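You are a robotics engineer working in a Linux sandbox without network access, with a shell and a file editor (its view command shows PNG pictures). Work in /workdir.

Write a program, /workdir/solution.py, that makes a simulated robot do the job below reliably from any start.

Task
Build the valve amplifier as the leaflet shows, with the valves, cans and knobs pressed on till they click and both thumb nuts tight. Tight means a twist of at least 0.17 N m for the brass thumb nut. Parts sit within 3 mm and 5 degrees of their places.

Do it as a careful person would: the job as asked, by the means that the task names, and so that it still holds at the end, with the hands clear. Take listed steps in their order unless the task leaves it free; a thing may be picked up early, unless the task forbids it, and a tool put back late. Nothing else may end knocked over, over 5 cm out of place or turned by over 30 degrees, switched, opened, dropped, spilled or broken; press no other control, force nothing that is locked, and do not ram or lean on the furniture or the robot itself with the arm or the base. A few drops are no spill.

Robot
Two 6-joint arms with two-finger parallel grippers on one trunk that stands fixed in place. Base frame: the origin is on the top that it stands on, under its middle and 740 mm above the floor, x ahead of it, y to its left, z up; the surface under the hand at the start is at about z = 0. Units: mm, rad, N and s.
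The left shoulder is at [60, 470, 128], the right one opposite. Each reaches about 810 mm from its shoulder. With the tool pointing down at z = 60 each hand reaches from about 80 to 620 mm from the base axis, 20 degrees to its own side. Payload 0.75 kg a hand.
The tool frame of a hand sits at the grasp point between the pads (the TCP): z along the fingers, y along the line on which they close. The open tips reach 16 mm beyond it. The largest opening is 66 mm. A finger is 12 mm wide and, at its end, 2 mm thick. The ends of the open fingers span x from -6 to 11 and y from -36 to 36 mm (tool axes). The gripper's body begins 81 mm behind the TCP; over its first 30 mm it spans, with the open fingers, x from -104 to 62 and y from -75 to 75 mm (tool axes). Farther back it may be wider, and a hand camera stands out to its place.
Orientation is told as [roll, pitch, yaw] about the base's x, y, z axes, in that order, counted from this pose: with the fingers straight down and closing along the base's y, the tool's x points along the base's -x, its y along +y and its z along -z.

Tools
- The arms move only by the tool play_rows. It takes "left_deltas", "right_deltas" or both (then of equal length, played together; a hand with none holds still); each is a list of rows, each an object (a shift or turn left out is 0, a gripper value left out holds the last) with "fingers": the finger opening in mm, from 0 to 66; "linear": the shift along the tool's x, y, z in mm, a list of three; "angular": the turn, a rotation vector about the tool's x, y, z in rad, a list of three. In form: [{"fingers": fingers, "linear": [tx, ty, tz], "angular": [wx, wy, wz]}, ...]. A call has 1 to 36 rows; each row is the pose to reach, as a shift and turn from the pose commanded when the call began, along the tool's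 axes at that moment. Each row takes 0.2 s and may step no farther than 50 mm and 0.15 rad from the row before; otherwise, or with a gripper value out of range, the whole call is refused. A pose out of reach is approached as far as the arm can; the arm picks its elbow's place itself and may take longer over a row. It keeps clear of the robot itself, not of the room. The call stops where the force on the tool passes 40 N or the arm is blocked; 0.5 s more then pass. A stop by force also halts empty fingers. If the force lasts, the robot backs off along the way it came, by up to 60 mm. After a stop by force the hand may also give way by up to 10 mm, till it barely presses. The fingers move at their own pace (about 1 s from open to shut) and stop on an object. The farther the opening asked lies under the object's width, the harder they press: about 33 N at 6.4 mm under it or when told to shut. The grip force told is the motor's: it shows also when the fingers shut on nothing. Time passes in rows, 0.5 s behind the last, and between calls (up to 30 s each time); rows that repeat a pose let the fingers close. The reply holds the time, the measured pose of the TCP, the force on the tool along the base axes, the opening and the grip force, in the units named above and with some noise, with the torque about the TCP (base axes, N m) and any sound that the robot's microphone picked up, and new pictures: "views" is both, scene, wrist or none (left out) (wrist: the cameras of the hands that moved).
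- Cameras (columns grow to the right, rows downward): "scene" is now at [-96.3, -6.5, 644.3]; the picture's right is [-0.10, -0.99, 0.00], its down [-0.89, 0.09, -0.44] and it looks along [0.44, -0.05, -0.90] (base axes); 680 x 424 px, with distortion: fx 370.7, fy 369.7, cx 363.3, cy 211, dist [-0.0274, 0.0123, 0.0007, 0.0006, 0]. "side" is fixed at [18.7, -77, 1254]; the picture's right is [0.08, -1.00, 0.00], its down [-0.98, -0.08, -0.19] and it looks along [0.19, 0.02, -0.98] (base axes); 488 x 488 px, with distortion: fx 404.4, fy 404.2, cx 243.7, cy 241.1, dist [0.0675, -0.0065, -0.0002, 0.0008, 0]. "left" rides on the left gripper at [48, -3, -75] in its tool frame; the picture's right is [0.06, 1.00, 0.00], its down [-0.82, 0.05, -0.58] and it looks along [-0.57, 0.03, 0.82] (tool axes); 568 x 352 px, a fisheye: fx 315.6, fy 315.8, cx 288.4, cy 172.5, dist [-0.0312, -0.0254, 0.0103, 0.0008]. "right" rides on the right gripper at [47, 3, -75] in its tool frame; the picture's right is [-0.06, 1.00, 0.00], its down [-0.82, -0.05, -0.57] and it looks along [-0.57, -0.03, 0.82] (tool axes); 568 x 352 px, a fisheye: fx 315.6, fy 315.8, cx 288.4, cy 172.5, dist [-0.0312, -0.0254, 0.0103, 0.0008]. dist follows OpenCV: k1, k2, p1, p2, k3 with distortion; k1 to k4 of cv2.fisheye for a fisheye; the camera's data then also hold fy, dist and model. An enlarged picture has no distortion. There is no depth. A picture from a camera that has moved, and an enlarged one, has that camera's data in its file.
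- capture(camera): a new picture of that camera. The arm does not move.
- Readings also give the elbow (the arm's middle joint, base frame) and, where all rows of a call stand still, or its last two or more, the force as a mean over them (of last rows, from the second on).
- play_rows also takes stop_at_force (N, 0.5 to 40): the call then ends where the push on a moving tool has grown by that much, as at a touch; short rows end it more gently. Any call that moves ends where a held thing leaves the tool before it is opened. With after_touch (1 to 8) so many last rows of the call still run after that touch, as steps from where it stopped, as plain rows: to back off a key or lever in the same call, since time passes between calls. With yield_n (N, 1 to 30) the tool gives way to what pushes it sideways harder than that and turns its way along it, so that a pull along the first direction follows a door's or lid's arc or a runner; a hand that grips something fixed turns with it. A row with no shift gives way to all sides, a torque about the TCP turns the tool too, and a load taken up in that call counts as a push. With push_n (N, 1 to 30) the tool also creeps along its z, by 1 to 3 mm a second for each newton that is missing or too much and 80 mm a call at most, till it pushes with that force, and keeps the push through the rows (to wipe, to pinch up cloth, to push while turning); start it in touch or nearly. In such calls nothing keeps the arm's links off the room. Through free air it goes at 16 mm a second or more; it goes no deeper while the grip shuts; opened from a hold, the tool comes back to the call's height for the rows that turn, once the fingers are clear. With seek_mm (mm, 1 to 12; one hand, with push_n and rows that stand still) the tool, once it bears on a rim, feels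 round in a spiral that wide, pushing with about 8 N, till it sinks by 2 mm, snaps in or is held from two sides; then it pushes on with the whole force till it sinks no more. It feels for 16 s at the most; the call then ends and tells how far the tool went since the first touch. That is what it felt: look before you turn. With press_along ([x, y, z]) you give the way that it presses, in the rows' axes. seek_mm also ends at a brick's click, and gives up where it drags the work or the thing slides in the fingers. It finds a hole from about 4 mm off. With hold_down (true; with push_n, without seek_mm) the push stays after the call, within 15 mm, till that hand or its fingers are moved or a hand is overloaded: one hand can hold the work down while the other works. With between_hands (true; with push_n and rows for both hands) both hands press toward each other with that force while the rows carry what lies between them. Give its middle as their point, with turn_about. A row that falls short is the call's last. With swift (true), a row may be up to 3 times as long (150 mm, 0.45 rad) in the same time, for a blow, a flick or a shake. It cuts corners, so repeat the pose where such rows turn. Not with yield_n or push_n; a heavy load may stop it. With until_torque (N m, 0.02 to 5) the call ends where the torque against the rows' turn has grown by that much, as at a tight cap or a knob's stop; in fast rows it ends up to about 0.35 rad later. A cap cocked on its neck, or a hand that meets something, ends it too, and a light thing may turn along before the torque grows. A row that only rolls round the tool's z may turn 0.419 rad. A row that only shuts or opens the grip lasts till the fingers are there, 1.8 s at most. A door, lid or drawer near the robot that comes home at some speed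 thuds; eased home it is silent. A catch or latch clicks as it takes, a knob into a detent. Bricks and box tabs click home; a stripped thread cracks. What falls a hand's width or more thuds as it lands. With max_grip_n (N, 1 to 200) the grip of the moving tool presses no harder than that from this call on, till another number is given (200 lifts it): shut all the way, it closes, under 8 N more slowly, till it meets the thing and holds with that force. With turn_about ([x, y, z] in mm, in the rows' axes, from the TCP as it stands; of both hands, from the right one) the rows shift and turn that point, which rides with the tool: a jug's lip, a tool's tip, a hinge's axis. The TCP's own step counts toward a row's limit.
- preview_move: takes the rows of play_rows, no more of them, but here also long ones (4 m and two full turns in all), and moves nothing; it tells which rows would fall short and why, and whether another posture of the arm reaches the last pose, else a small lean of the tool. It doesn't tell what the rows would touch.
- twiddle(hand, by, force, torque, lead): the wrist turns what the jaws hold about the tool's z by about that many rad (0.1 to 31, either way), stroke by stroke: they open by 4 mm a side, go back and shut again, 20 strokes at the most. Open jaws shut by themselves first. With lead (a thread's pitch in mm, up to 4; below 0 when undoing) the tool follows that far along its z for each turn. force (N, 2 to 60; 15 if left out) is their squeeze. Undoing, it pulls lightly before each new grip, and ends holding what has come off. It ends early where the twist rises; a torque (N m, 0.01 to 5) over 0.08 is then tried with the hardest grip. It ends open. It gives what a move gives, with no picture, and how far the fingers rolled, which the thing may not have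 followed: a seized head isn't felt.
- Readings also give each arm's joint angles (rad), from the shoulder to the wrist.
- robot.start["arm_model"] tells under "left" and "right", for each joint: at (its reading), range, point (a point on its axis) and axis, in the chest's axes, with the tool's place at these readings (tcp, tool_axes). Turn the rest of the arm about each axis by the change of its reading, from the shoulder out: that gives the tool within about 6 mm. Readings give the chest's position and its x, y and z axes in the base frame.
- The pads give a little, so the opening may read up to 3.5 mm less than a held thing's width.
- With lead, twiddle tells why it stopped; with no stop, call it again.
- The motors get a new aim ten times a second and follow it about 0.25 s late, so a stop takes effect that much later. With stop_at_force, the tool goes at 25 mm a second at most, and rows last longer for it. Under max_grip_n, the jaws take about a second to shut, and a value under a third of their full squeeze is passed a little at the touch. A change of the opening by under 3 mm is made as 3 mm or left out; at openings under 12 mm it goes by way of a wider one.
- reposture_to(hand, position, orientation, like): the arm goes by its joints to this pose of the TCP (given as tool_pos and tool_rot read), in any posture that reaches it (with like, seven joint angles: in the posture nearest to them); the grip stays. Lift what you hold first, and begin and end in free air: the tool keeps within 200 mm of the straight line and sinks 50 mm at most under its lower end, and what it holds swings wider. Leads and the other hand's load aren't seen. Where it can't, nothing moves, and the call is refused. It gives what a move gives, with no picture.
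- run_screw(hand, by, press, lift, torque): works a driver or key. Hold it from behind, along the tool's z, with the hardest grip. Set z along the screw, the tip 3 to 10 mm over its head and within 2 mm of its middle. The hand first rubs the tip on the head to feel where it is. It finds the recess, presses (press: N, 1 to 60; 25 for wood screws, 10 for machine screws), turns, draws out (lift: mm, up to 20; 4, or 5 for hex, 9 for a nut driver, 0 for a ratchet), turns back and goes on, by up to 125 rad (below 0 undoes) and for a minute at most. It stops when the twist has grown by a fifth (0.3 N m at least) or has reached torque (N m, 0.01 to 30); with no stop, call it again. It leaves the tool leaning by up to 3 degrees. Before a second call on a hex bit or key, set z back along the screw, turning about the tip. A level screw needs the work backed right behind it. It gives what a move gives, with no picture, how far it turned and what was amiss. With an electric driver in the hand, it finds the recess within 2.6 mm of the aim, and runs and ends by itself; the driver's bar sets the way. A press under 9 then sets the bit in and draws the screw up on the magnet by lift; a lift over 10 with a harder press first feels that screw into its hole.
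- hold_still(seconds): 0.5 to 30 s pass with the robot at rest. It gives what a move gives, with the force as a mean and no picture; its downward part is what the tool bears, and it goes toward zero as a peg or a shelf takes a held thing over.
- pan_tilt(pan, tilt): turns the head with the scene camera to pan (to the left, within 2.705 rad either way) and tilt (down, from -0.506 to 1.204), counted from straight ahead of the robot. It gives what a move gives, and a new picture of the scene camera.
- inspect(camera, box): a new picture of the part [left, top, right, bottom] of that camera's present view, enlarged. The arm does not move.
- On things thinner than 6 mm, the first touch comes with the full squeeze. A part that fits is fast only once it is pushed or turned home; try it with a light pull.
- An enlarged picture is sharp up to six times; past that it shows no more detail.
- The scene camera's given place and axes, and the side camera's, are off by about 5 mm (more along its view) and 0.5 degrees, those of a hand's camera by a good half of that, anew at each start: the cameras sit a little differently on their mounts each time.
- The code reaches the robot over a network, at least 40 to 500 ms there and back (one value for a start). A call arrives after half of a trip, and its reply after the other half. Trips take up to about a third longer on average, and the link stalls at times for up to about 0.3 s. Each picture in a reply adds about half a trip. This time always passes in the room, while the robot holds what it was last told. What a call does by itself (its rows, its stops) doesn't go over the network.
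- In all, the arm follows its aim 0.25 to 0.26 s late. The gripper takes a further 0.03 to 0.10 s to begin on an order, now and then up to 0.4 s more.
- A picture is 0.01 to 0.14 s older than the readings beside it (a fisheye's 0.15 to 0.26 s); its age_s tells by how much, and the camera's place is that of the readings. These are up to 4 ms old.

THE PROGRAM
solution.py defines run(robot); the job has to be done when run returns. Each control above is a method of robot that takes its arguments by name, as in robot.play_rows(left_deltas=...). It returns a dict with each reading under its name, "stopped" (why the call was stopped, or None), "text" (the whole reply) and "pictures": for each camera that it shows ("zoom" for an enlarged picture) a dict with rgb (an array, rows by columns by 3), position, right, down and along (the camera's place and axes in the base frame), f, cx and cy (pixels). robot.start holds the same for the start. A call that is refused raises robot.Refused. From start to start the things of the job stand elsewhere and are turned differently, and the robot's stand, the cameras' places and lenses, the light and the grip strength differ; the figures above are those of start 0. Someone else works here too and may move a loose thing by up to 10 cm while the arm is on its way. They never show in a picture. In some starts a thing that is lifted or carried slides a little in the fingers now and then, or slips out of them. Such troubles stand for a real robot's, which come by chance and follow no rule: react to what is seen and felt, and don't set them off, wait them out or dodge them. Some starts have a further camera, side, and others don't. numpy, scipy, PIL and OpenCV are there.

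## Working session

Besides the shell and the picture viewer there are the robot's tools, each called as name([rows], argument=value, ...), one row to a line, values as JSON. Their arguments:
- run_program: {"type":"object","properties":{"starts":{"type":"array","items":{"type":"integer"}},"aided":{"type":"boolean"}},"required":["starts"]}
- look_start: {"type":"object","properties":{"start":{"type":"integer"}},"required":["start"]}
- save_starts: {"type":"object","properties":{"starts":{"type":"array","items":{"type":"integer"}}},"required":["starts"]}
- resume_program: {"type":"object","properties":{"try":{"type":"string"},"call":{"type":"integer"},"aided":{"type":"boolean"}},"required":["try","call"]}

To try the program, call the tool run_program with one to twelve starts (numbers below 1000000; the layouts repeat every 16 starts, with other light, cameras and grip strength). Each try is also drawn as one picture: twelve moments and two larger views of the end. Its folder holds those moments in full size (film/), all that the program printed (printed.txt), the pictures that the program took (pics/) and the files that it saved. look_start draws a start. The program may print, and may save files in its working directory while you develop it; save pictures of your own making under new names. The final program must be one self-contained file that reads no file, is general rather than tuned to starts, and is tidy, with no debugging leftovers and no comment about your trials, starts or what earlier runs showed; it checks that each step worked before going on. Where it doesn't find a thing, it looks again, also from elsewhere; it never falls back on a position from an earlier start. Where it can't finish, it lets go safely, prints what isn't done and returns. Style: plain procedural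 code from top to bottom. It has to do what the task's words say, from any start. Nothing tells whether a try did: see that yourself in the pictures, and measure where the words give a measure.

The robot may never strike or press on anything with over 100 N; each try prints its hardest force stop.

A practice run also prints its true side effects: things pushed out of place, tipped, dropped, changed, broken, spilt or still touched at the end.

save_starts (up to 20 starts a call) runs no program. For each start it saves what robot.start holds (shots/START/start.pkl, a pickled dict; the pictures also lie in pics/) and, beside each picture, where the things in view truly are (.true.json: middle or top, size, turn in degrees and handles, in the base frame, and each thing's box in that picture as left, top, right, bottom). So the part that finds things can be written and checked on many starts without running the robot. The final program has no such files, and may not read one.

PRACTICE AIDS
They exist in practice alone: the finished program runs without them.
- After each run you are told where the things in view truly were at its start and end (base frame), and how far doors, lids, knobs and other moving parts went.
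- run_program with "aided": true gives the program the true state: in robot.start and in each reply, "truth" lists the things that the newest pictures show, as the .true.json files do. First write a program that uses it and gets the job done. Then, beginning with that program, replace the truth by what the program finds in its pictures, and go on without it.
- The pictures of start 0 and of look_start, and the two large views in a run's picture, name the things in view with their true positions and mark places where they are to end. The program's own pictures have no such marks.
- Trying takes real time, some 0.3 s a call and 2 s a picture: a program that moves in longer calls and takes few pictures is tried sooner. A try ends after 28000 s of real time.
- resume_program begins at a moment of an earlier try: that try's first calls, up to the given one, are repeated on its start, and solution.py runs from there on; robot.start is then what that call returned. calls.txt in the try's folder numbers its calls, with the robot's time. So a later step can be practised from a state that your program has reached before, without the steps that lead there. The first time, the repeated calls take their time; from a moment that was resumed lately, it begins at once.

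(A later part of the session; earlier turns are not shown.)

run_program(starts=[1], aided=true)

```text
start 1: the program ran to its end; ended at 4 s after 8 calls; force stops 0; side effects: none; picture: runs/002_start1/film.png
truly, at the start (base frame, mm): amplifier chassis middle [315.0, -150.0, 57.0], turned -90.0 degrees; valve guard middle [479.0, -157.0, 19.0], turned -94.0 degrees; output transformer middle [283.0, -392.0, 25.0], turned 19.0 degrees; valve shield middle [583.0, -433.0, 33.0], turned 173.0 degrees; guard spacer middle [99.0, -230.0, 26.0], turned -61.0 degrees; output transformer middle [470.0, -503.0, 25.0], turned -172.0 degrees; valve shield middle [229.0, -459.0, 33.0], turned -176.0 degrees; guard spacer middle [354.0, -446.0, 26.0], turned 21.0 degrees; rectifier valve middle [80.0, -95.0, 16.0], turned 90.0 degrees; capacitor can middle [179.0, 96.0, 15.0], turned -47.0 degrees; capacitor can middle [488.0, 82.0, 20.0], turned -4.0 degrees; input valve middle [148.0, 227.0, 14.0], turned 138.0 degrees; input valve middle [425.0, 280.0, 15.0], turned -110.0 degrees; power valve middle [169.0, -22.0, 45.0], turned 164.0 degrees; power valve middle [530.0, 159.0, 15.0], turned 89.0 degrees; brass thumb nut middle [447.0, -375.0, 7.0], turned -110.0 degrees
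truly, at the end (base frame, mm): amplifier chassis middle [315.0, -150.0, 57.0], turned -90.0 degrees; valve guard middle [479.0, -157.0, 19.0], turned -94.0 degrees; output transformer middle [283.0, -392.0, 25.0], turned 19.0 degrees; valve shield middle [583.0, -433.0, 33.0], turned 173.0 degrees; guard spacer middle [99.0, -230.0, 26.0], turned -61.0 degrees; output transformer middle [470.0, -503.0, 25.0], turned -172.0 degrees; valve shield middle [229.0, -459.0, 33.0], turned -176.0 degrees; guard spacer middle [354.0, -446.0, 26.0], turned 21.0 degrees; rectifier valve middle [80.0, -95.0, 16.0], turned 90.0 degrees; capacitor can middle [179.0, 96.0, 15.0], turned -47.0 degrees; capacitor can middle [488.0, 82.0, 20.0], turned -4.0 degrees; input valve middle [148.0, 227.0, 14.0], turned 138.0 degrees; input valve middle [425.0, 280.0, 15.0], turned -110.0 degrees; power valve middle [169.0, -22.0, 45.0], turned 164.0 degrees; power valve middle [530.0, 159.0, 15.0], turned 89.0 degrees; brass thumb nut middle [447.0, -375.0, 7.0], turned -110.0 degrees
4789152145385742 {'position': array([-77.7, -12.3, 667.5]), 'right': array([-0.1481, -0.989 ,  0.    ]), 'down': array([-0.7084,  0.1061, -0.6978]), 'along': array([ 0.6901, -0.1033, -0.7163]), 'f': 609.4, 'cx': 302.9, 'cy': 359.2, 'age_s': 0.037, 'rgb': (423, 680, 3)}
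{'name': 'amplifier chassis', 'centre': [315.0, -150.0, 57.0], 'size': [344.0, 200.0, 114.0], 'yaw': -90.0, 'tilt': 0, 'foot_top_z': [0.0, 114.0]}
{'name': 'valve guard', 'centre': [479.0, -157.0, 19.0], 'size': [312.0, 56.0, 5.0], 'yaw': -94.0, 'tilt': 0, 'foot_top_z': [16.0, 21.0]}
{'name': 'output transformer', 'centre': [283.0, -392.0, 25.0], 'size': [52.0, 46.0, 50.0], 'yaw': 19.0, 'tilt': 0, 'foot_top_z': [0.0, 50.0]}
{'name': 'valve shield', 'centre': [583.0, -433.0, 33.0], 'size': [40.0, 39.0, 66.0], 'yaw': 173.0, 'tilt': 0, 'foot_top_z': [0.0, 66.0]}
{'name': 'guard spacer', 'centre': [99.0, -230.0, 26.0], 'size': [20.0, 20.0, 52.0], 'yaw': -61.0, 'tilt': 0, 'foot_top_z': [0.0, 52.0]}
{'name': 'output transformer', 'centre': [470.0, -503.0, 25.0], 'size': [52.0, 46.0, 50.0], 'yaw': -172.0, 'tilt': 0, 'foot_top_z': [0.0, 50.0]}
{'name': 'valve shield', 'centre': [229.0, -459.0, 33.0], 'size': [40.0, 39.0, 66.0], 'yaw': -176.0, 'tilt': 0, 'foot_top_z': [0.0, 66.0]}
{'name': 'guard spacer', 'centre': [354.0, -446.0, 26.0], 'size': [20.0, 20.0, 52.0], 'yaw': 21.0, 'tilt': 0, 'foot_top_z': [0.0, 52.0]}
{'name': 'rectifier valve', 'centre': [80.0, -95.0, 16.0], 'size': [32.0, 32.0, 99.0], 'yaw': 90.0, 'tilt': 91, 'foot_top_z': [-1.0, 32.0]}
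{'name': 'capacitor can', 'centre': [179.0, 96.0, 15.0], 'size': [30.0, 30.0, 71.0], 'yaw': -47.0, 'tilt': 90, 'foot_top_z': [0.0, 30.0]}
{'name': 'capacitor can', 'centre': [488.0, 82.0, 20.0], 'size': [30.0, 30.0, 71.0], 'yaw': -4.0, 'tilt': 99, 'foot_top_z': [0.0, 41.0]}
{'name': 'input valve', 'centre': [148.0, 227.0, 14.0], 'size': [29.0, 29.0, 69.0], 'yaw': 138.0, 'tilt': 92, 'foot_top_z': [-4.0, 32.0]}
{'name': 'input valve', 'centre': [425.0, 280.0, 15.0], 'size': [29.0, 29.0, 69.0], 'yaw': -110.0, 'tilt': 92, 'foot_top_z': [-2.0, 31.0]}
{'name': 'power valve', 'centre': [169.0, -22.0, 45.0], 'size': [31.0, 31.0, 89.0], 'yaw': 164.0, 'tilt': 0, 'foot_top_z': [0.0, 89.0]}
{'name': 'power valve', 'centre': [530.0, 159.0, 15.0], 'size': [31.0, 31.0, 89.0], 'yaw': 89.0, 'tilt': 91, 'foot_top_z': [-7.0, 37.0]}
{'name': 'brass thumb nut', 'centre': [447.0, -375.0, 7.0], 'size': [25.0, 25.0, 14.0], 'yaw': -110.0, 'tilt': 0, 'foot_top_z': [0.0, 14.0]}
```

```bash
cd /workdir; ls runs/002_start1 runs/002_start1/*/; head -c 5000 runs/002_start1/printed.txt; cat runs/002_start1/calls.txt
```

```text
runs/002_start1:
calls.txt
film
film.png
pics
printed.txt
solution.py

runs/002_start1/film/:
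00_0s.png
01_0s.png
02_0s.png
03_1s.png
04_1s.png
05_1s.png
06_1s.png
07_1s.png
08_1s.png
09_4s.png
10_4s.png
11_4s.png

runs/002_start1/pics/:
000_left.json
000_left.png
000_right.json
000_right.png
000_scene.json
000_scene.png
000_side.json
000_side.png
001_scene.json
001_scene.png
002_zoom.json
002_zoom.png
003_zoom.json
003_zoom.png
004_zoom.json
004_zoom.png
005_zoom.json
005_zoom.png
006_zoom.json
006_zoom.png
007_zoom.json
007_zoom.png
008_zoom.json
008_zoom.png
dict_keys(['stopped', 'text', 'clock', 'left_tool_pos', 'left_tool_rot', 'left_contact_force', 'left_wrist_torque', 'left_gripper_width', 'left_gripper_force', 'left_joint angles', 'left_elbow', 'right_tool_pos', 'right_tool_rot', 'right_contact_force', 'right_wrist_torque', 'right_gripper_width', 'right_gripper_force', 'right_joint angles', 'right_elbow', 'chest position', 'chest axes', 'head pan, tilt', 'truth', 'pictures', 'arm_model'])
[
{
"name": "amplifier chassis",
"centre": [
315.0,
-150.0,
57.0
],
"size": [
344.0,
200.0,
114.0
],
"yaw": -90.0,
"tilt": 0,
"foot_top_z": [
0.0,
114.0
]
},
{
"name": "valve guard",
"centre": [
479.0
['Refused', 'start']
clock: 1.4
left_tool_pos: [396.9, 470.4, 297.2]
left_tool_rot: [-0.002, 0.01, 0.0]
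left_contact_force: [0.4, 1.3, 0.8]
left_wrist_torque: [-0.02, 0.05, 0.01]
left_gripper_width: 66.1
left_gripper_force: 0.0
left_joint angles: [-0.002, -0.042, 0.0, 1.389, 0.002, 1.806, -0.002]
left_elbow: [107.1, 470.0, 430.0]
right_tool_pos: [329.3, -402.4, 302.6]
right_tool_rot: [-0.006, 0.004, 0.002]
right_contact_force: [0.7, 0.7, 0.5]
right_wrist_torque: [0.0, 0.08, 0.03]
right_gripper_width: 66.1
right_gripper_force: 0.0
right_joint angles: [0.248, -0.239, 0.0, 1.58, -0.003, 1.806, 0.246]
right_elbow: [46.9, -473.0, 433.8]
chest position: [0.0, -0.2, 128.0]
chest axes: [[1.0, 0.0, 0.0], [0.0, 1.0, 0.0], [0.0, 0.0, 1.0]]
head pan, tilt: [-0.148, 0.799] 3.0625038146972656
dict_keys(['stopped', 'text', 'clock', 'left_tool_pos', 'left_tool_rot', 'left_contact_force', 'left_wrist_torque', 'left_gripper_width', 'left_gripper_force', 'left_joint angles', 'left_elbow', 'right_tool_pos', 'right_tool_rot', 'right_contact_force', 'right_wrist_torque', 'right_gripper_width', 'right_gripper_force', 'right_joint angles', 'right_elbow', 'chest position', 'chest axes', 'head pan, tilt', 'truth', 'pictures'])
5.93 times; it has an f, cx and cy of its own 0.5169155597686768 {'position': array([-77.7, -12.3, 667.5]), 'right': array([-0.1481, -0.989 ,  0.    ]), 'down': array([-0.7084,  0.1061, -0.6978]), 'along': array([ 0.6901, -0.1033, -0.7163]), 'f': 1642.6, 'cx': 450.0, 'cy': 906.5, 'age_s': 0.018, 'rgb': (423, 680, 3)}
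5.91 times; it has an f, cx and cy of its own 0.46718573570251465 {'position': array([-77.7, -12.3, 667.5]), 'right': array([-0.1481, -0.989 ,  0.    ]), 'down': array([-0.7084,  0.1061, -0.6978]), 'along': array([ 0.6901, -0.1033, -0.7163]), 'f': 1636.7, 'cx': 31.6, 'cy': 904.3, 'age_s': 0.036, 'rgb': (423, 680, 3)}
5.99 times; it has an f, cx and cy of its own 0.4864072799682617 {'position': array([-77.7, -12.3, 667.5]), 'right': array([-0.1481, -0.989 ,  0.    ]), 'down': array([-0.7084,  0.1061, -0.6978]), 'along': array([ 0.6901, -0.1033, -0.7163]), 'f': 1658.8, 'cx': 450.6, 'cy': 549.4, 'age_s': 0.021, 'rgb': (423, 680, 3)}
5.98 times; it has an f, cx and cy of its own 0.5476858615875244 {'position': array([-77.7, -12.3, 667.5]), 'right': array([-0.1481, -0.989 ,  0.    ]), 'down': array([-0.7084,  0.1061, -0.6978]), 'along': array([ 0.6901, -0.1033, -0.7163]), 'f': 1656.8, 'cx': 28.8, 'cy': 549.2, 'age_s': 0.039, 'rgb': (423, 680, 3)}
6.02 times; it has an f, cx and cy of its own 0.5081145763397217 {'position': array([-77.7, -12.3, 667.5]), 'right': array([-0.1481, -0.989 ,  0.    ]), 'down': array([-0.7084,  0.1061, -0.6978]), 'along': array([ 0.6901, -0.1033, -0.7163]), 'f': 1667.0, 'cx': 450.6, 'cy': 248.0, 'age_s': 0.034, 'rgb': (423, 680, 3)}
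6.01 times; it has an f, cx and cy of its own 0.555910587310791 {'position': array([-77.7, -12.3, 667.5]), 'right': array([-0.1481, -0.989 ,  0.    ]), 'down': array([-0.7084,  0.1061, -0.6978]), 'along': array([ 0.6901, -0.1033, -0.7163]), 'f': 1665.0, 'cx': 27.8, 'cy': 248.2, 'age_s': 0.019, 'rgb': (423, 680, 3)}
2.20 times; it has an f, cx and cy of its own 0.4789152145385742 {'position': array([-77.7, -12.3, 667.5]), 'right': array([-0.1481, -0.989 ,  0.    ]), 'down': array([-0.7084,  0.1061, -0.6978]), 'along': array([ 0.6901, -0.1033, -0.7163]), 'f': 609.4, 'cx': 302.9, 'cy': 359.2, 'age_s': 0.037, 'rgb': (423, 680, 3)}
{'name': 'amplifier chassis', 'centre': [315.0, -150.0, 57.0], 'size': [344.0, 200.0, 114.0], 'yaw': -90.0, 'tilt': 0, 'foot_top_z': [0.0, 114.0]}
{'name': 'valve guard', 'centre': [479.0, -157.0, 19.0], 'size': [312.0, 56.0, 5.0], 'yaw': -94.0, 'tilt': 0, 'foot_top_z': [16.0, 21.0]}
{'name': 'output transformer', 'centre': [283.0, -392.0, 25.0], 'size': [52.0, 46.0, 50.0], 'yaw': 19.0, 'tilt': 0, 'foot_top_z': [0.0, 50.0]}
{'name': 'valve shield', 'centre': [583.0, -433.0, 33.0], 'size': [40.0, 39.0, 66.0], 'yaw': 173.0, 'tilt': 0, 'foot_top_z': [0.0, 66.0]}
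{'name': 'guard spacer', 'centre': [99.0, -230.0, 26.0], 'size': [20.0, 20.0, 52.0], 'yaw': -61.0, 'tilt': 0, 'foot_top_z': [0.0, 52.0]}
{'name': 'output transformer', 'centre': [470.0, -503.0, 25.0], 'size': [52.0, 46.0, 50.0], 'yaw': -172.0, 'tilt': 0, 'foot_top_z': [0.0, 50.0]}
{'name': 'valve shield', 'centre': [229.0, -459.0, 33.0],1 1.4 s pan_tilt
2 1.7 s inspect
3 2.1 s inspect
4 2.4 s inspect
5 2.8 s inspect
6 3.1 s inspect
7 3.5 s inspect
8 3.8 s inspect
```

View /workdir/runs/002_start1/film.png

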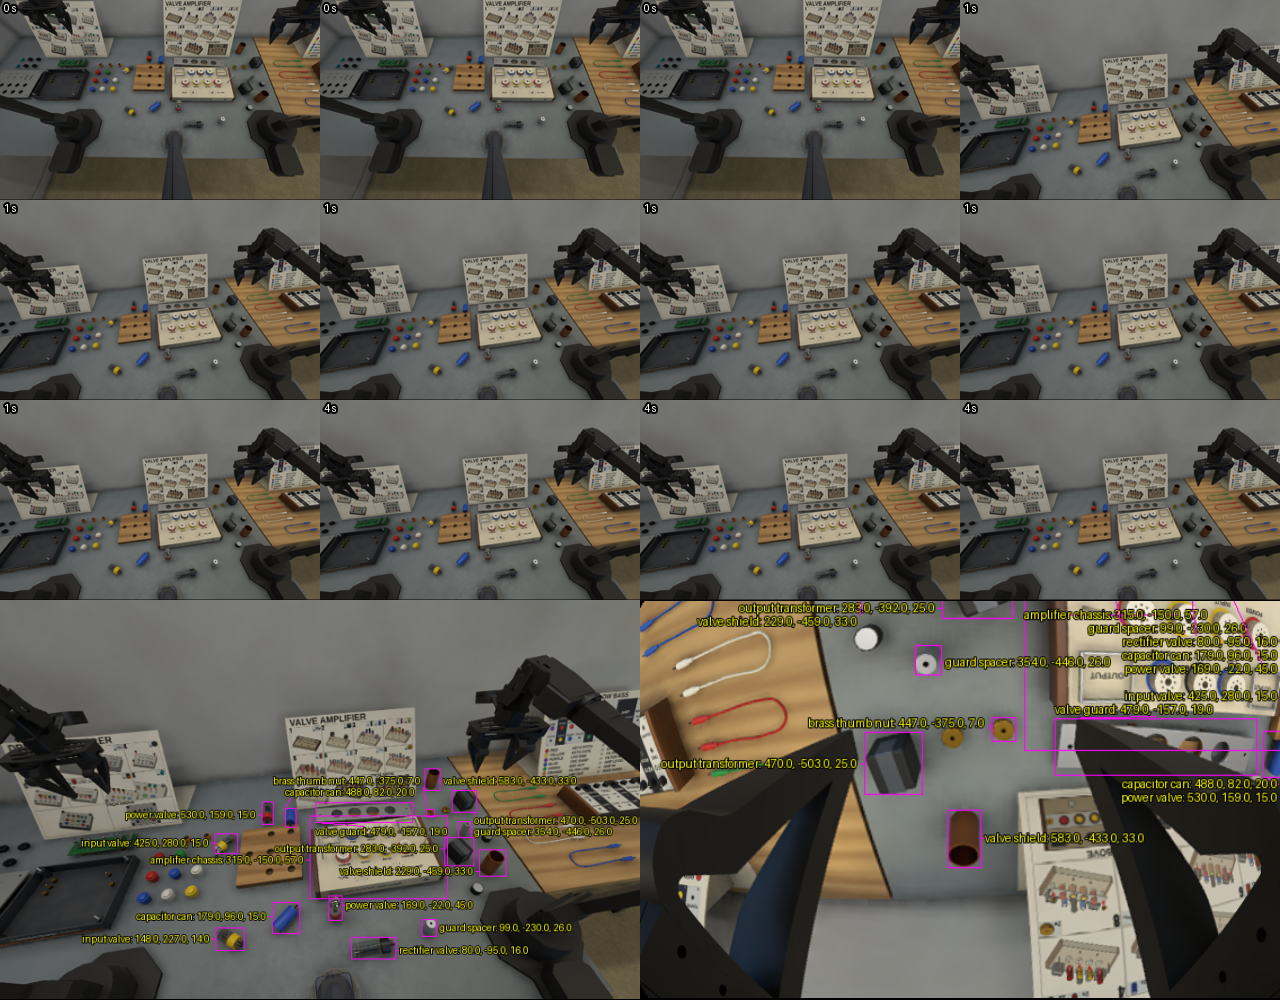

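```bash
cd /workdir; python3 - <<'E'
import cv2,numpy as np
ims=[cv2.imread(f'runs/002_start1/pics/00{i}_zoom.png') for i in range(2,8)]
ims=[cv2.resize(i,(816,508),interpolation=cv2.INTER_CUBIC) for i in ims]
cv2.imwrite('v/a.png',np.vstack([np.hstack(ims[i:i+2]) for i in (0,2,4)]))
E
```

```text
(no output)
```

View /workdir/v/a.png

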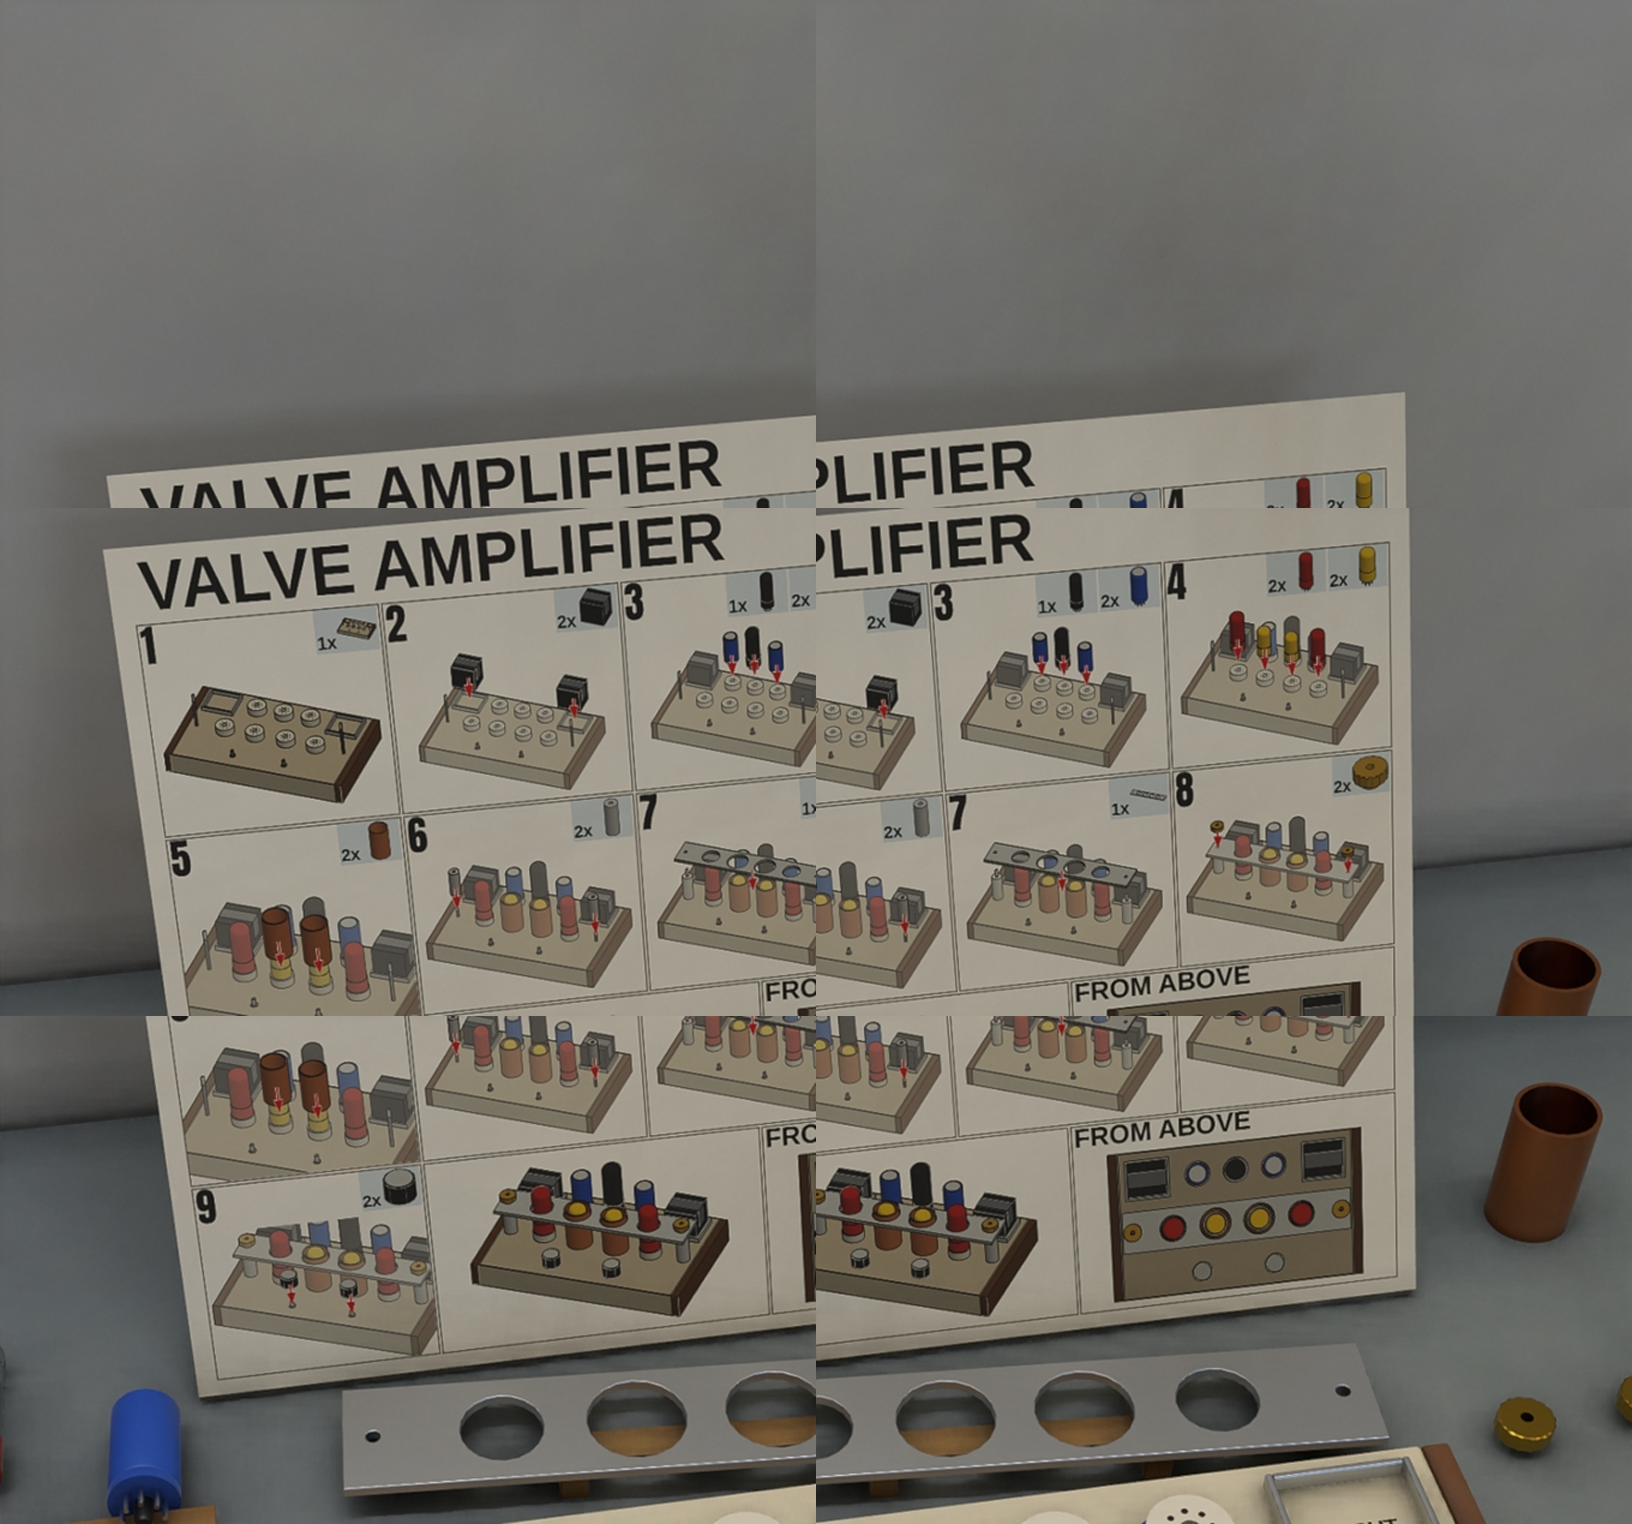

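```bash
cd /workdir; cat > solution.py <<'E'
import numpy as np, pickle, json, time, cv2
def proj(p,P):
    d=np.array(P,float)-p['position']
    v=np.array([d@p['right'],d@p['down'],d@p['along']])
    uv,_=cv2.projectPoints(v[None],np.zeros(3),np.zeros(3),np.array([[p['f'],0,p['cx']],[0,p['fy'],p['cy']],[0,0,1]]),p['dist'])
    return uv.ravel()
def run(robot):
    r=robot.pan_tilt(pan=-0.15,tilt=1.1)
    p=r['pictures']['scene']
    for P in ([360,-80,40],[360,-220,40],[280,-80,40],[280,-220,40],[80,-95,16],[179,96,15],[148,227,14],[169,-22,45],[283,-392,25],[354,-446,26],[447,-390,7],[170,-360,10],[380,100,10]):
        u,v=proj(p,P)
        r=robot.inspect(camera='scene',box=[int(u-40),int(v-25),int(u+40),int(v+25)])
        print(r['text'], r['pictures']['zoom']['rgb'].shape)
        print([t for t in r['truth']])
E
```

```text
(no output)
```

run_program(starts=[1], aided=true)

```text
start 1: the program ran to its end; ended at 6 s after 14 calls; force stops 0; side effects: none; picture: runs/003_start1/film.png
truly, at the start (base frame, mm): amplifier chassis middle [315.0, -150.0, 57.0], turned -90.0 degrees; valve guard middle [479.0, -157.0, 19.0], turned -94.0 degrees; output transformer middle [283.0, -392.0, 25.0], turned 19.0 degrees; valve shield middle [583.0, -433.0, 33.0], turned 173.0 degrees; guard spacer middle [99.0, -230.0, 26.0], turned -61.0 degrees; output transformer middle [470.0, -503.0, 25.0], turned -172.0 degrees; valve shield middle [229.0, -459.0, 33.0], turned -176.0 degrees; guard spacer middle [354.0, -446.0, 26.0], turned 21.0 degrees; rectifier valve middle [80.0, -95.0, 16.0], turned 90.0 degrees; capacitor can middle [179.0, 96.0, 15.0], turned -47.0 degrees; capacitor can middle [488.0, 82.0, 20.0], turned -4.0 degrees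; input valve middle [148.0, 227.0, 14.0], turned 138.0 degrees; input valve middle [425.0, 280.0, 15.0], turned -110.0 degrees; power valve middle [169.0, -22.0, 45.0], turned 164.0 degrees; power valve middle [530.0, 159.0, 15.0], turned 89.0 degrees; brass thumb nut middle [447.0, -375.0, 7.0], turned -110.0 degrees
truly, at the end (base frame, mm): amplifier chassis middle [315.0, -150.0, 57.0], turned -90.0 degrees; valve guard middle [479.0, -157.0, 19.0], turned -94.0 degrees; output transformer middle [283.0, -392.0, 25.0], turned 19.0 degrees; valve shield middle [583.0, -433.0, 33.0], turned 173.0 degrees; guard spacer middle [99.0, -230.0, 26.0], turned -61.0 degrees; output transformer middle [470.0, -503.0, 25.0], turned -172.0 degrees; valve shield middle [229.0, -459.0, 33.0], turned -176.0 degrees; guard spacer middle [354.0, -446.0, 26.0], turned 21.0 degrees; rectifier valve middle [80.0, -95.0, 16.0], turned 90.0 degrees; capacitor can middle [179.0, 96.0, 15.0], turned -47.0 degrees; capacitor can middle [488.0, 82.0, 20.0], turned -4.0 degrees; input valve middle [148.0, 227.0, 14.0], turned 138.0 degrees; input valve middle [425.0, 280.0, 15.0], turned -110.0 degrees; power valve middle [169.0, -22.0, 45.0], turned 164.0 degrees; power valve middle [530.0, 159.0, 15.0], turned 89.0 degrees; brass thumb nut middle [447.0, -375.0, 7.0], turned -110.0 degrees
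w': 89.0, 'tilt': 91, 'foot_top_z': [-7.0, 37.0]}, {'name': 'brass thumb nut', 'centre': [447.0, -375.0, 7.0], 'size': [25.0, 25.0, 14.0], 'yaw': -110.0, 'tilt': 0, 'foot_top_z': [0.0, 14.0]}]
8.38 times; it has an f, cx and cy of its own (423, 680, 3)
[{'name': 'amplifier chassis', 'centre': [315.0, -150.0, 57.0], 'size': [344.0, 200.0, 114.0], 'yaw': -90.0, 'tilt': 0, 'foot_top_z': [0.0, 114.0]}, {'name': 'valve guard', 'centre': [479.0, -157.0, 19.0], 'size': [312.0, 56.0, 5.0], 'yaw': -94.0, 'tilt': 0, 'foot_top_z': [16.0, 21.0]}, {'name': 'output transformer', 'centre': [283.0, -392.0, 25.0], 'size': [52.0, 46.0, 50.0], 'yaw': 19.0, 'tilt': 0, 'foot_top_z': [0.0, 50.0]}, {'name': 'valve shield', 'centre': [583.0, -433.0, 33.0], 'size': [40.0, 39.0, 66.0], 'yaw': 173.0, 'tilt': 0, 'foot_top_z': [0.0, 66.0]}, {'name': 'guard spacer', 'centre': [99.0, -230.0, 26.0], 'size': [20.0, 20.0, 52.0], 'yaw': -61.0, 'tilt': 0, 'foot_top_z': [0.0, 52.0]}, {'name': 'output transformer', 'centre': [470.0, -503.0, 25.0], 'size': [52.0, 46.0, 50.0], 'yaw': -172.0, 'tilt': 0, 'foot_top_z': [0.0, 50.0]}, {'name': 'valve shield', 'centre': [229.0, -459.0, 33.0], 'size': [40.0, 39.0, 66.0], 'yaw': -176.0, 'tilt': 0, 'foot_top_z': [0.0, 66.0]}, {'name': 'guard spacer', 'centre': [354.0, -446.0, 26.0], 'size': [20.0, 20.0, 52.0], 'yaw': 21.0, 'tilt': 0, 'foot_top_z': [0.0, 52.0]}, {'name': 'rectifier valve', 'centre': [80.0, -95.0, 16.0], 'size': [32.0, 32.0, 99.0], 'yaw': 90.0, 'tilt': 91, 'foot_top_z': [-1.0, 32.0]}, {'name': 'capacitor can', 'centre': [179.0, 96.0, 15.0], 'size': [30.0, 30.0, 71.0], 'yaw': -47.0, 'tilt': 90, 'foot_top_z': [0.0, 30.0]}, {'name': 'capacitor can', 'centre': [488.0, 82.0, 20.0], 'size': [30.0, 30.0, 71.0], 'yaw': -4.0, 'tilt': 99, 'foot_top_z': [0.0, 41.0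]}, {'name': 'input valve', 'centre': [148.0, 227.0, 14.0], 'size': [29.0, 29.0, 69.0], 'yaw': 138.0, 'tilt': 92, 'foot_top_z': [-4.0, 32.0]}, {'name': 'input valve', 'centre': [425.0, 280.0, 15.0], 'size': [29.0, 29.0, 69.0], 'yaw': -110.0, 'tilt': 92, 'foot_top_z': [-2.0, 31.0]}, {'name': 'power valve', 'centre': [169.0, -22.0, 45.0], 'size': [31.0, 31.0, 89.0], 'yaw': 164.0, 'tilt': 0, 'foot_top_z': [0.0, 89.0]}, {'name': 'power valve', 'centre': [530.0, 159.0, 15.0], 'size': [31.0, 31.0, 89.0], 'yaw': 89.0, 'tilt': 91, 'foot_top_z': [-7.0, 37.0]}, {'name': 'brass thumb nut', 'centre': [447.0, -375.0, 7.0], 'size': [25.0, 25.0, 14.0], 'yaw': -110.0, 'tilt': 0, 'foot_top_z': [0.0, 14.0]}]
```

```bash
cd /workdir; cat > mont.py <<'E'
import cv2,numpy as np,sys,glob
def mont(files,out,cols=3,w=620,label=True):
    ims=[]
    for f in files:
        i=cv2.imread(f) if isinstance(f,str) else f
        h=int(w*0.625)
        s=min(w/i.shape[1],h/i.shape[0])
        j=cv2.resize(i,None,fx=s,fy=s,interpolation=cv2.INTER_AREA if s<1 else cv2.INTER_CUBIC)
        c=np.zeros((h,w,3),np.uint8); c[:min(h,j.shape[0]),:min(w,j.shape[1])]=j[:h,:w]
        if label and isinstance(f,str): cv2.putText(c,f.split('/')[-1][:-4],(3,14),0,0.5,(0,255,255),1)
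        ims.append(c)
    while len(ims)%cols: ims.append(np.zeros_like(ims[0]))
    cv2.imwrite(out,np.vstack([np.hstack(ims[i:i+cols]) for i in range(0,len(ims),cols)]))
if __name__=='__main__':
    mont(sys.argv[3:],'v/a.png',int(sys.argv[1]),int(sys.argv[2]))
E
python3 mont.py 3 640 $(ls runs/003_start1/pics/*zoom.png | head -12)
```

```text
(no output)
```

View /workdir/v/a.png

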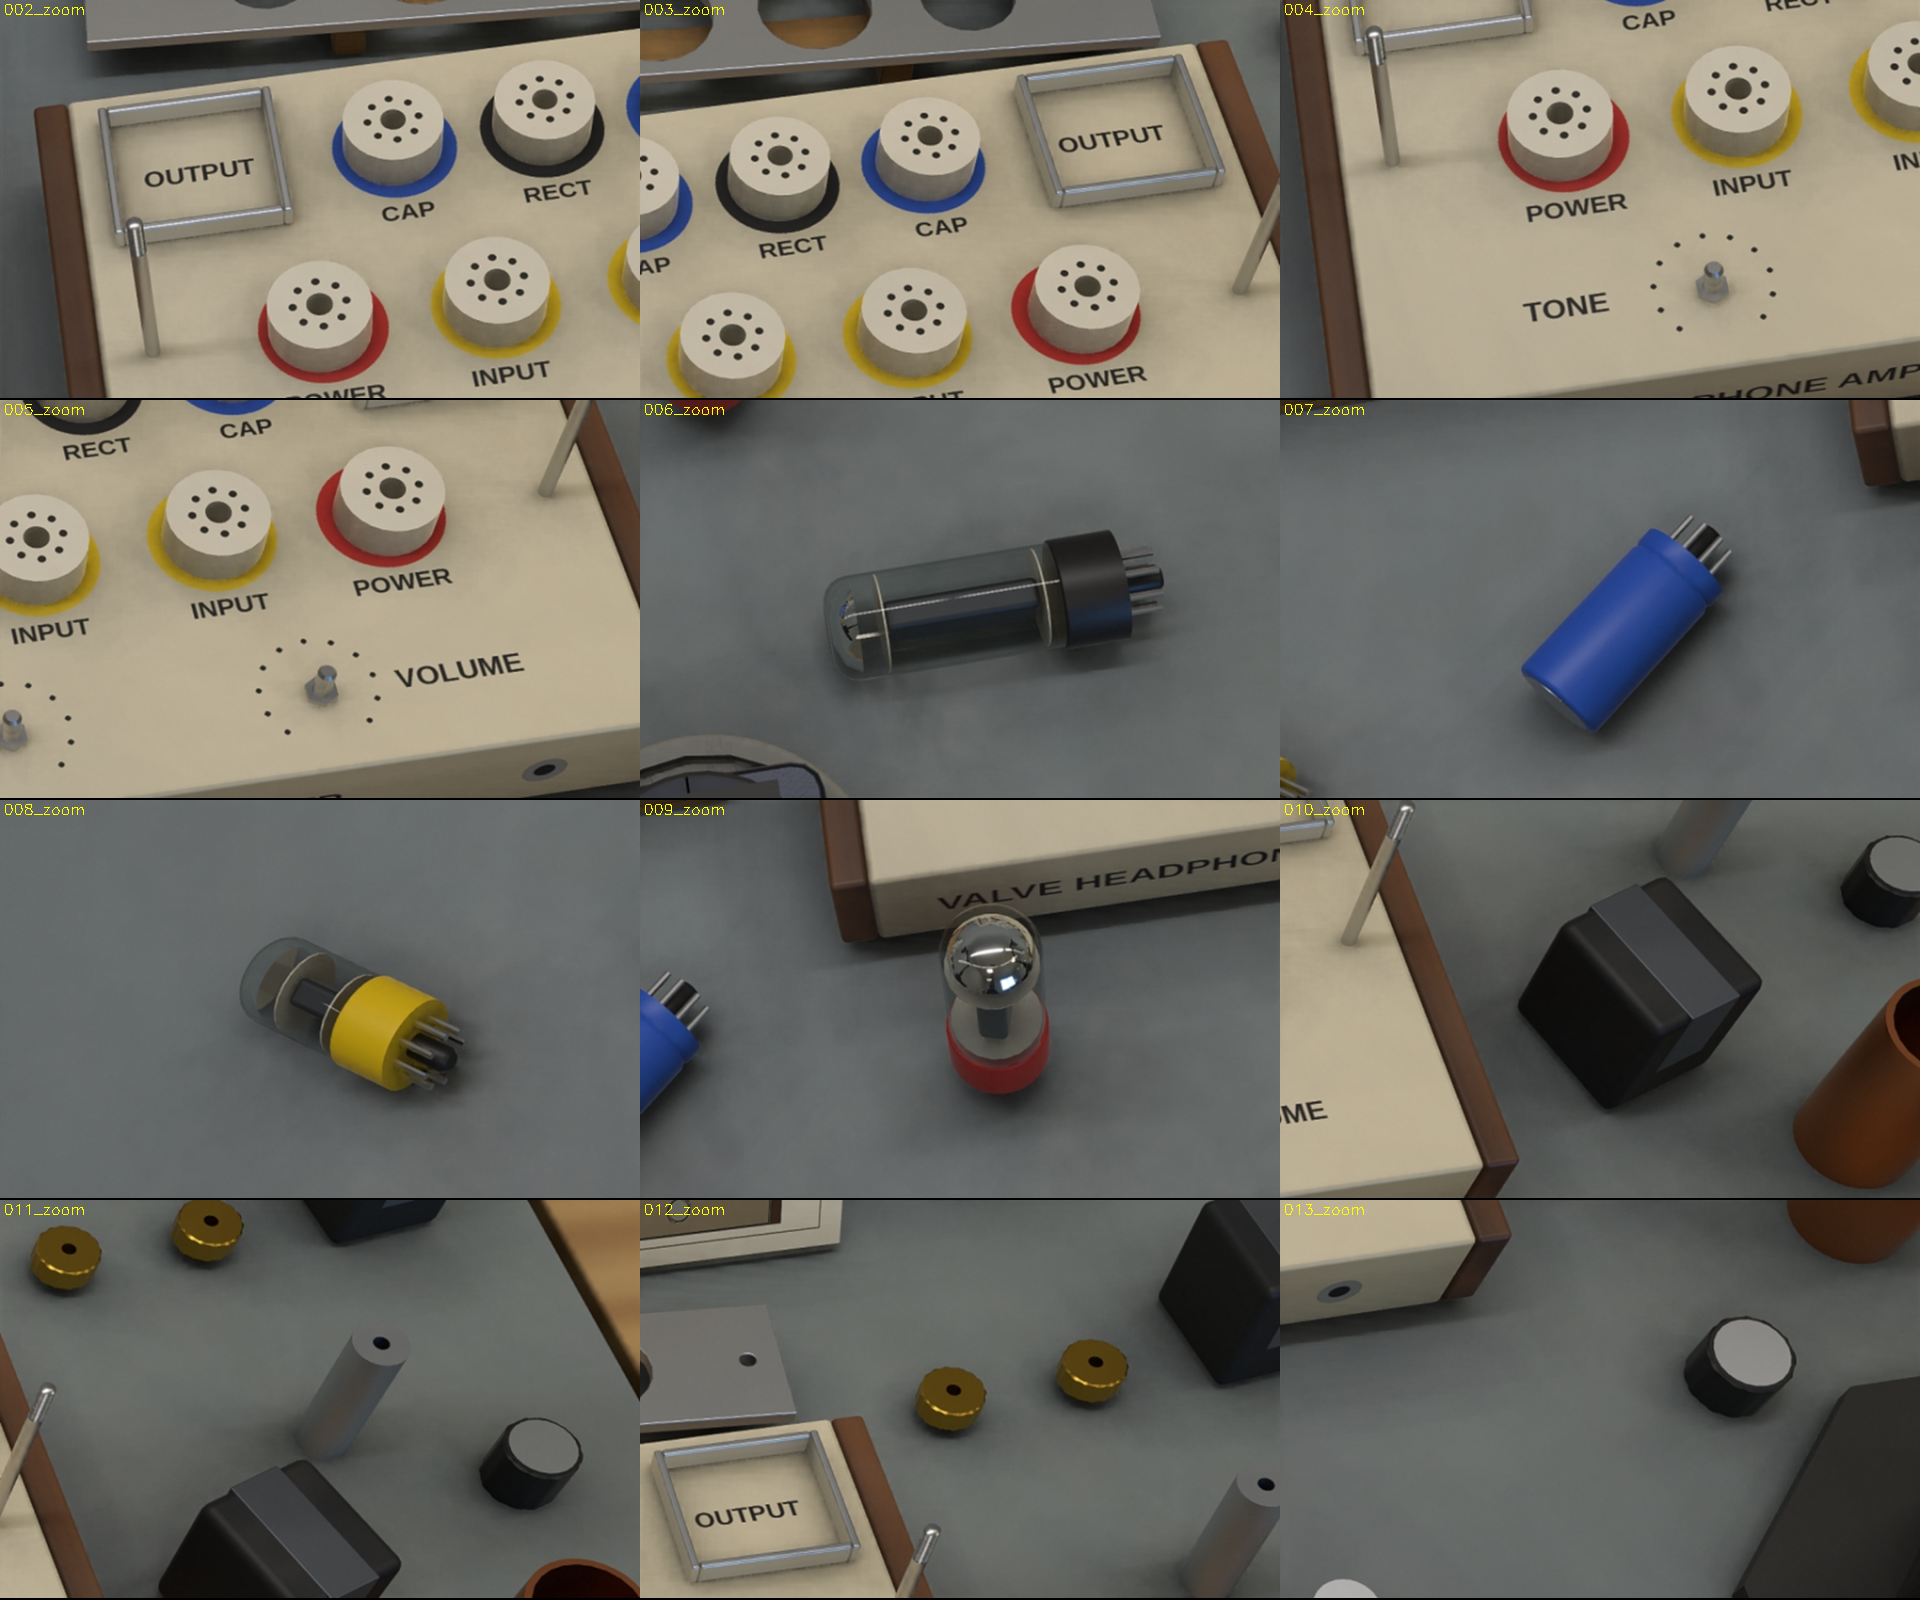

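```bash
cd /workdir; echo "X=1" > helper_probe.py; cat > solution.py <<'E'
import numpy as np, pickle, json, time, cv2, os, sys
from scipy.spatial.transform import Rotation as Rot
R0=np.diag([-1.,1,-1])
def pose(r,h):
    return np.array(r[h+'_tool_pos']), Rot.from_euler('xyz',r[h+'_tool_rot']).as_matrix()@R0
def run(robot):
    np.set_printoptions(precision=1,suppress=True,linewidth=200)
    print(os.getcwd(), os.listdir('.'), os.path.exists('/workdir/helper_probe.py'), os.cpu_count())
    r=robot.start
    p,R=pose(r,'right'); cmd=[p,R]
    def go(p,R,n=None,**k):
        d=cmd[1].T@(np.array(p,float)-cmd[0]); w=Rot.from_matrix(cmd[1].T@R).as_rotvec()
        n=n or int(max(np.linalg.norm(d)/40,np.linalg.norm(w)/0.13))+1
        rows=[{'linear':list(d*(i+1)/n),'angular':list(w*(i+1)/n)} for i in range(n)]
        t=time.time()
        r=robot.play_rows(right_deltas=rows,**k)
        cmd[0]=np.array(p,float); cmd[1]=R
        q,Q=pose(r,'right')
        print(n,'%.2f'%(time.time()-t),r['clock'],'cmd',cmd[0],'err',q-cmd[0],np.degrees(Rot.from_matrix(Q@R.T).as_rotvec()),'F',r['right_contact_force'],r['stopped'])
        return r
    r=go([290,-150,230],R0,views='wrist'); print(r['text'])
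    P=np.array([290,-150,230.])
    for ax in range(3):
        for s in (1,1,1,1,1,1,-1,-1,-1,-1,-1,-1,-1,-1):
            P[ax]+=s; go(P,R0)
    r=go([290,-150,170],R0,views='both')
    for yaw in (0.8,1.6,2.4,1.2,0,-0.8,-1.6):
        r=go([290,-150,170],Rot.from_rotvec([0,0,yaw]).as_matrix()@R0,views='both')
        print(r['right_joint angles'])
    r=robot.inspect(camera='right',box=[184,0,384,124]); print(r['text'],{k:(v.shape if k=='rgb' else v) for k,v in r['pictures']['zoom'].items()})
    r=robot.inspect(camera='right',box=[0,0,568,352]); print(r['text'],{k:(v.shape if k=='rgb' else v) for k,v in r['pictures']['zoom'].items()})
    r=robot.inspect(camera='right',box=[184,0,384,300]); print(r['text'],{k:(v.shape if k=='rgb' else v) for k,v in r['pictures']['zoom'].items()})
    r=robot.preview_move(right_deltas=[{'linear':[0,400,0]}]); print(r)
    open('saved.txt','w').write('x')
E
```

```text
(no output)
```

run_program(starts=[1])

```text
start 1: the program ran to its end; ended at 63 s after 55 calls; force stops 0; side effects: none; picture: runs/004_start1/film.png
truly, at the start (base frame, mm): amplifier chassis middle [315.0, -150.0, 57.0], turned -90.0 degrees; valve guard middle [479.0, -157.0, 19.0], turned -94.0 degrees; output transformer middle [283.0, -392.0, 25.0], turned 19.0 degrees; valve shield middle [583.0, -433.0, 33.0], turned 173.0 degrees; guard spacer middle [99.0, -230.0, 26.0], turned -61.0 degrees; output transformer middle [470.0, -503.0, 25.0], turned -172.0 degrees; valve shield middle [229.0, -459.0, 33.0], turned -176.0 degrees; guard spacer middle [354.0, -446.0, 26.0], turned 21.0 degrees; rectifier valve middle [80.0, -95.0, 16.0], turned 90.0 degrees; capacitor can middle [179.0, 96.0, 15.0], turned -47.0 degrees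; capacitor can middle [488.0, 82.0, 20.0], turned -4.0 degrees; input valve middle [148.0, 227.0, 14.0], turned 138.0 degrees; input valve middle [425.0, 280.0, 15.0], turned -110.0 degrees; power valve middle [169.0, -22.0, 45.0], turned 164.0 degrees; power valve middle [530.0, 159.0, 15.0], turned 89.0 degrees; brass thumb nut middle [447.0, -375.0, 7.0], turned -110.0 degrees
truly, at the end (base frame, mm): amplifier chassis middle [315.0, -150.0, 57.0], turned -90.0 degrees; valve guard middle [479.0, -157.0, 19.0], turned -94.0 degrees; output transformer middle [283.0, -392.0, 25.0], turned 19.0 degrees; valve shield middle [583.0, -433.0, 33.0], turned 173.0 degrees; guard spacer middle [99.0, -230.0, 26.0], turned -61.0 degrees; output transformer middle [470.0, -503.0, 25.0], turned -172.0 degrees; valve shield middle [229.0, -459.0, 33.0], turned -176.0 degrees; guard spacer middle [354.0, -446.0, 26.0], turned 21.0 degrees; rectifier valve middle [80.0, -95.0, 16.0], turned 90.0 degrees; capacitor can middle [179.0, 96.0, 15.0], turned -47.0 degrees; capacitor can middle [488.0, 82.0, 20.0], turned -4.0 degrees; input valve middle [148.0, 227.0, 14.0], turned 138.0 degrees; input valve middle [425.0, 280.0, 15.0], turned -110.0 degrees; power valve middle [169.0, -22.0, 45.0], turned 164.0 degrees; power valve middle [530.0, 159.0, 15.0], turned 89.0 degrees; brass thumb nut middle [447.0, -375.0, 7.0], turned -110.0 degrees
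3] None
1 0.40 40.8 cmd [ 288. -152.  229.] err [ 1.6  2.  -4.4] [-1.   0.2 -0.1] F [1.6, 2.1, 1.6] None
1 0.25 41.7 cmd [ 288. -152.  228.] err [ 1.4  1.4 -5.3] [-1.2  0.3 -0.1] F [1.2, 4.3, 2.8] None
2 1.10 42.9 cmd [ 290. -150.  170.] err [0.3 0.2 3.3] [-0.2 -0.4 -0.1] F [0.2, 0.5, 1.6] None
7 1.44 45.2 cmd [ 290. -150.  170.] err [ 0.  -0.2  0. ] [-0.1 -0.4 -0.5] F [1.4, 1.4, 0.7] None
[0.951, 0.129, 0.0, 1.604, -0.007, 1.408, 0.159]
7 1.41 47.6 cmd [ 290. -150.  170.] err [ 0.1 -0.4 -0.3] [-0.2 -0.4 -0.1] F [-0.3, -0.4, 0.8] None
[0.949, 0.129, 0.0, 1.604, -0.007, 1.408, -0.648]
7 1.67 50.0 cmd [ 290. -150.  170.] err [ 0.2 -0.4 -0.4] [-0.2 -0.4 -0.2] F [-1.5, -1.7, 0.8] None
[0.949, 0.129, 0.0, 1.604, -0.007, 1.408, -1.445]
10 1.57 53.0 cmd [ 290. -150.  170.] err [ 0.3 -0.6 -0.4] [-0.3 -0.4  0.2] F [-1.2, -2.7, -0.7] None
[0.951, 0.131, 0.0, 1.602, -0.009, 1.41, -0.251]
10 1.66 56.0 cmd [ 290. -150.  170.] err [ 0.5 -0.6 -0.4] [-0.4 -0.4  0.3] F [-1.2, -2.9, -1.1] None
[0.949, 0.131, 0.0, 1.602, -0.009, 1.41, 0.946]
7 1.52 58.4 cmd [ 290. -150.  170.] err [ 0.5 -0.6 -0.4] [-0.4 -0.4  0.2] F [-0.5, -1.5, 0.0] None
[0.949, 0.131, 0.0, 1.602, -0.009, 1.41, 1.747]
7 1.58 60.9 cmd [ 290. -150.  170.] err [ 0.2 -0.4 -0.5] [-0.4 -0.3 -0.1] F [-1.5, -2.0, -1.1] None
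[0.951, 0.131, 0.0, 1.6, -0.009, 1.412, 2.552]
2.40 times; it has an f, cx and cy of its own {'position': array([ 293.4, -102.3,  244.3]), 'right': array([ 1. , -0.1,  0. ]), 'down': array([-0.1, -0.8,  0.6]), 'along': array([-0. , -0.6, -0.8]), 'f': 756.7, 'cx': 297.6, 'cy': 588.3, 'age_s': 0.238, 'rgb': (568, 568, 3)}
0.42 times; it has an f, cx and cy of its own {'position': array([ 293.4, -102.3,  244.4]), 'right': array([ 1. , -0.1,  0. ]), 'down': array([-0.1, -0.8,  0.6]), 'along': array([-0. , -0.6, -0.8]), 'f': 132.4, 'cx': 283.8, 'cy': 283.8, 'age_s': 0.233, 'rgb': (568, 568, 3)}
1.64 times; it has an f, cx and cy of its own {'position': array([ 293.4, -102.3,  244.4]), 'right': array([ 1. , -0.1,  0. ]), 'down': array([-0.1, -0.8,  0.6]), 'along': array([-0. , -0.6, -0.8]), 'f': 516.4, 'cx': 293.3, 'cy': 335.3, 'age_s': 0.228, 'rgb': (568, 568, 3)}
{'stopped': None, 'text': 'right hand would fall short: row 1 (row 1: the arm is stretched; short by 171.0 mm and 0.0 rad; no clear posture reaches the last pose from here)', 'right hand would fall short': 'row 1 (row 1: the arm is stretched; short by 171.0 mm and 0.0 rad; no clear posture reaches the last pose from here)', 'pictures': {}}
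```

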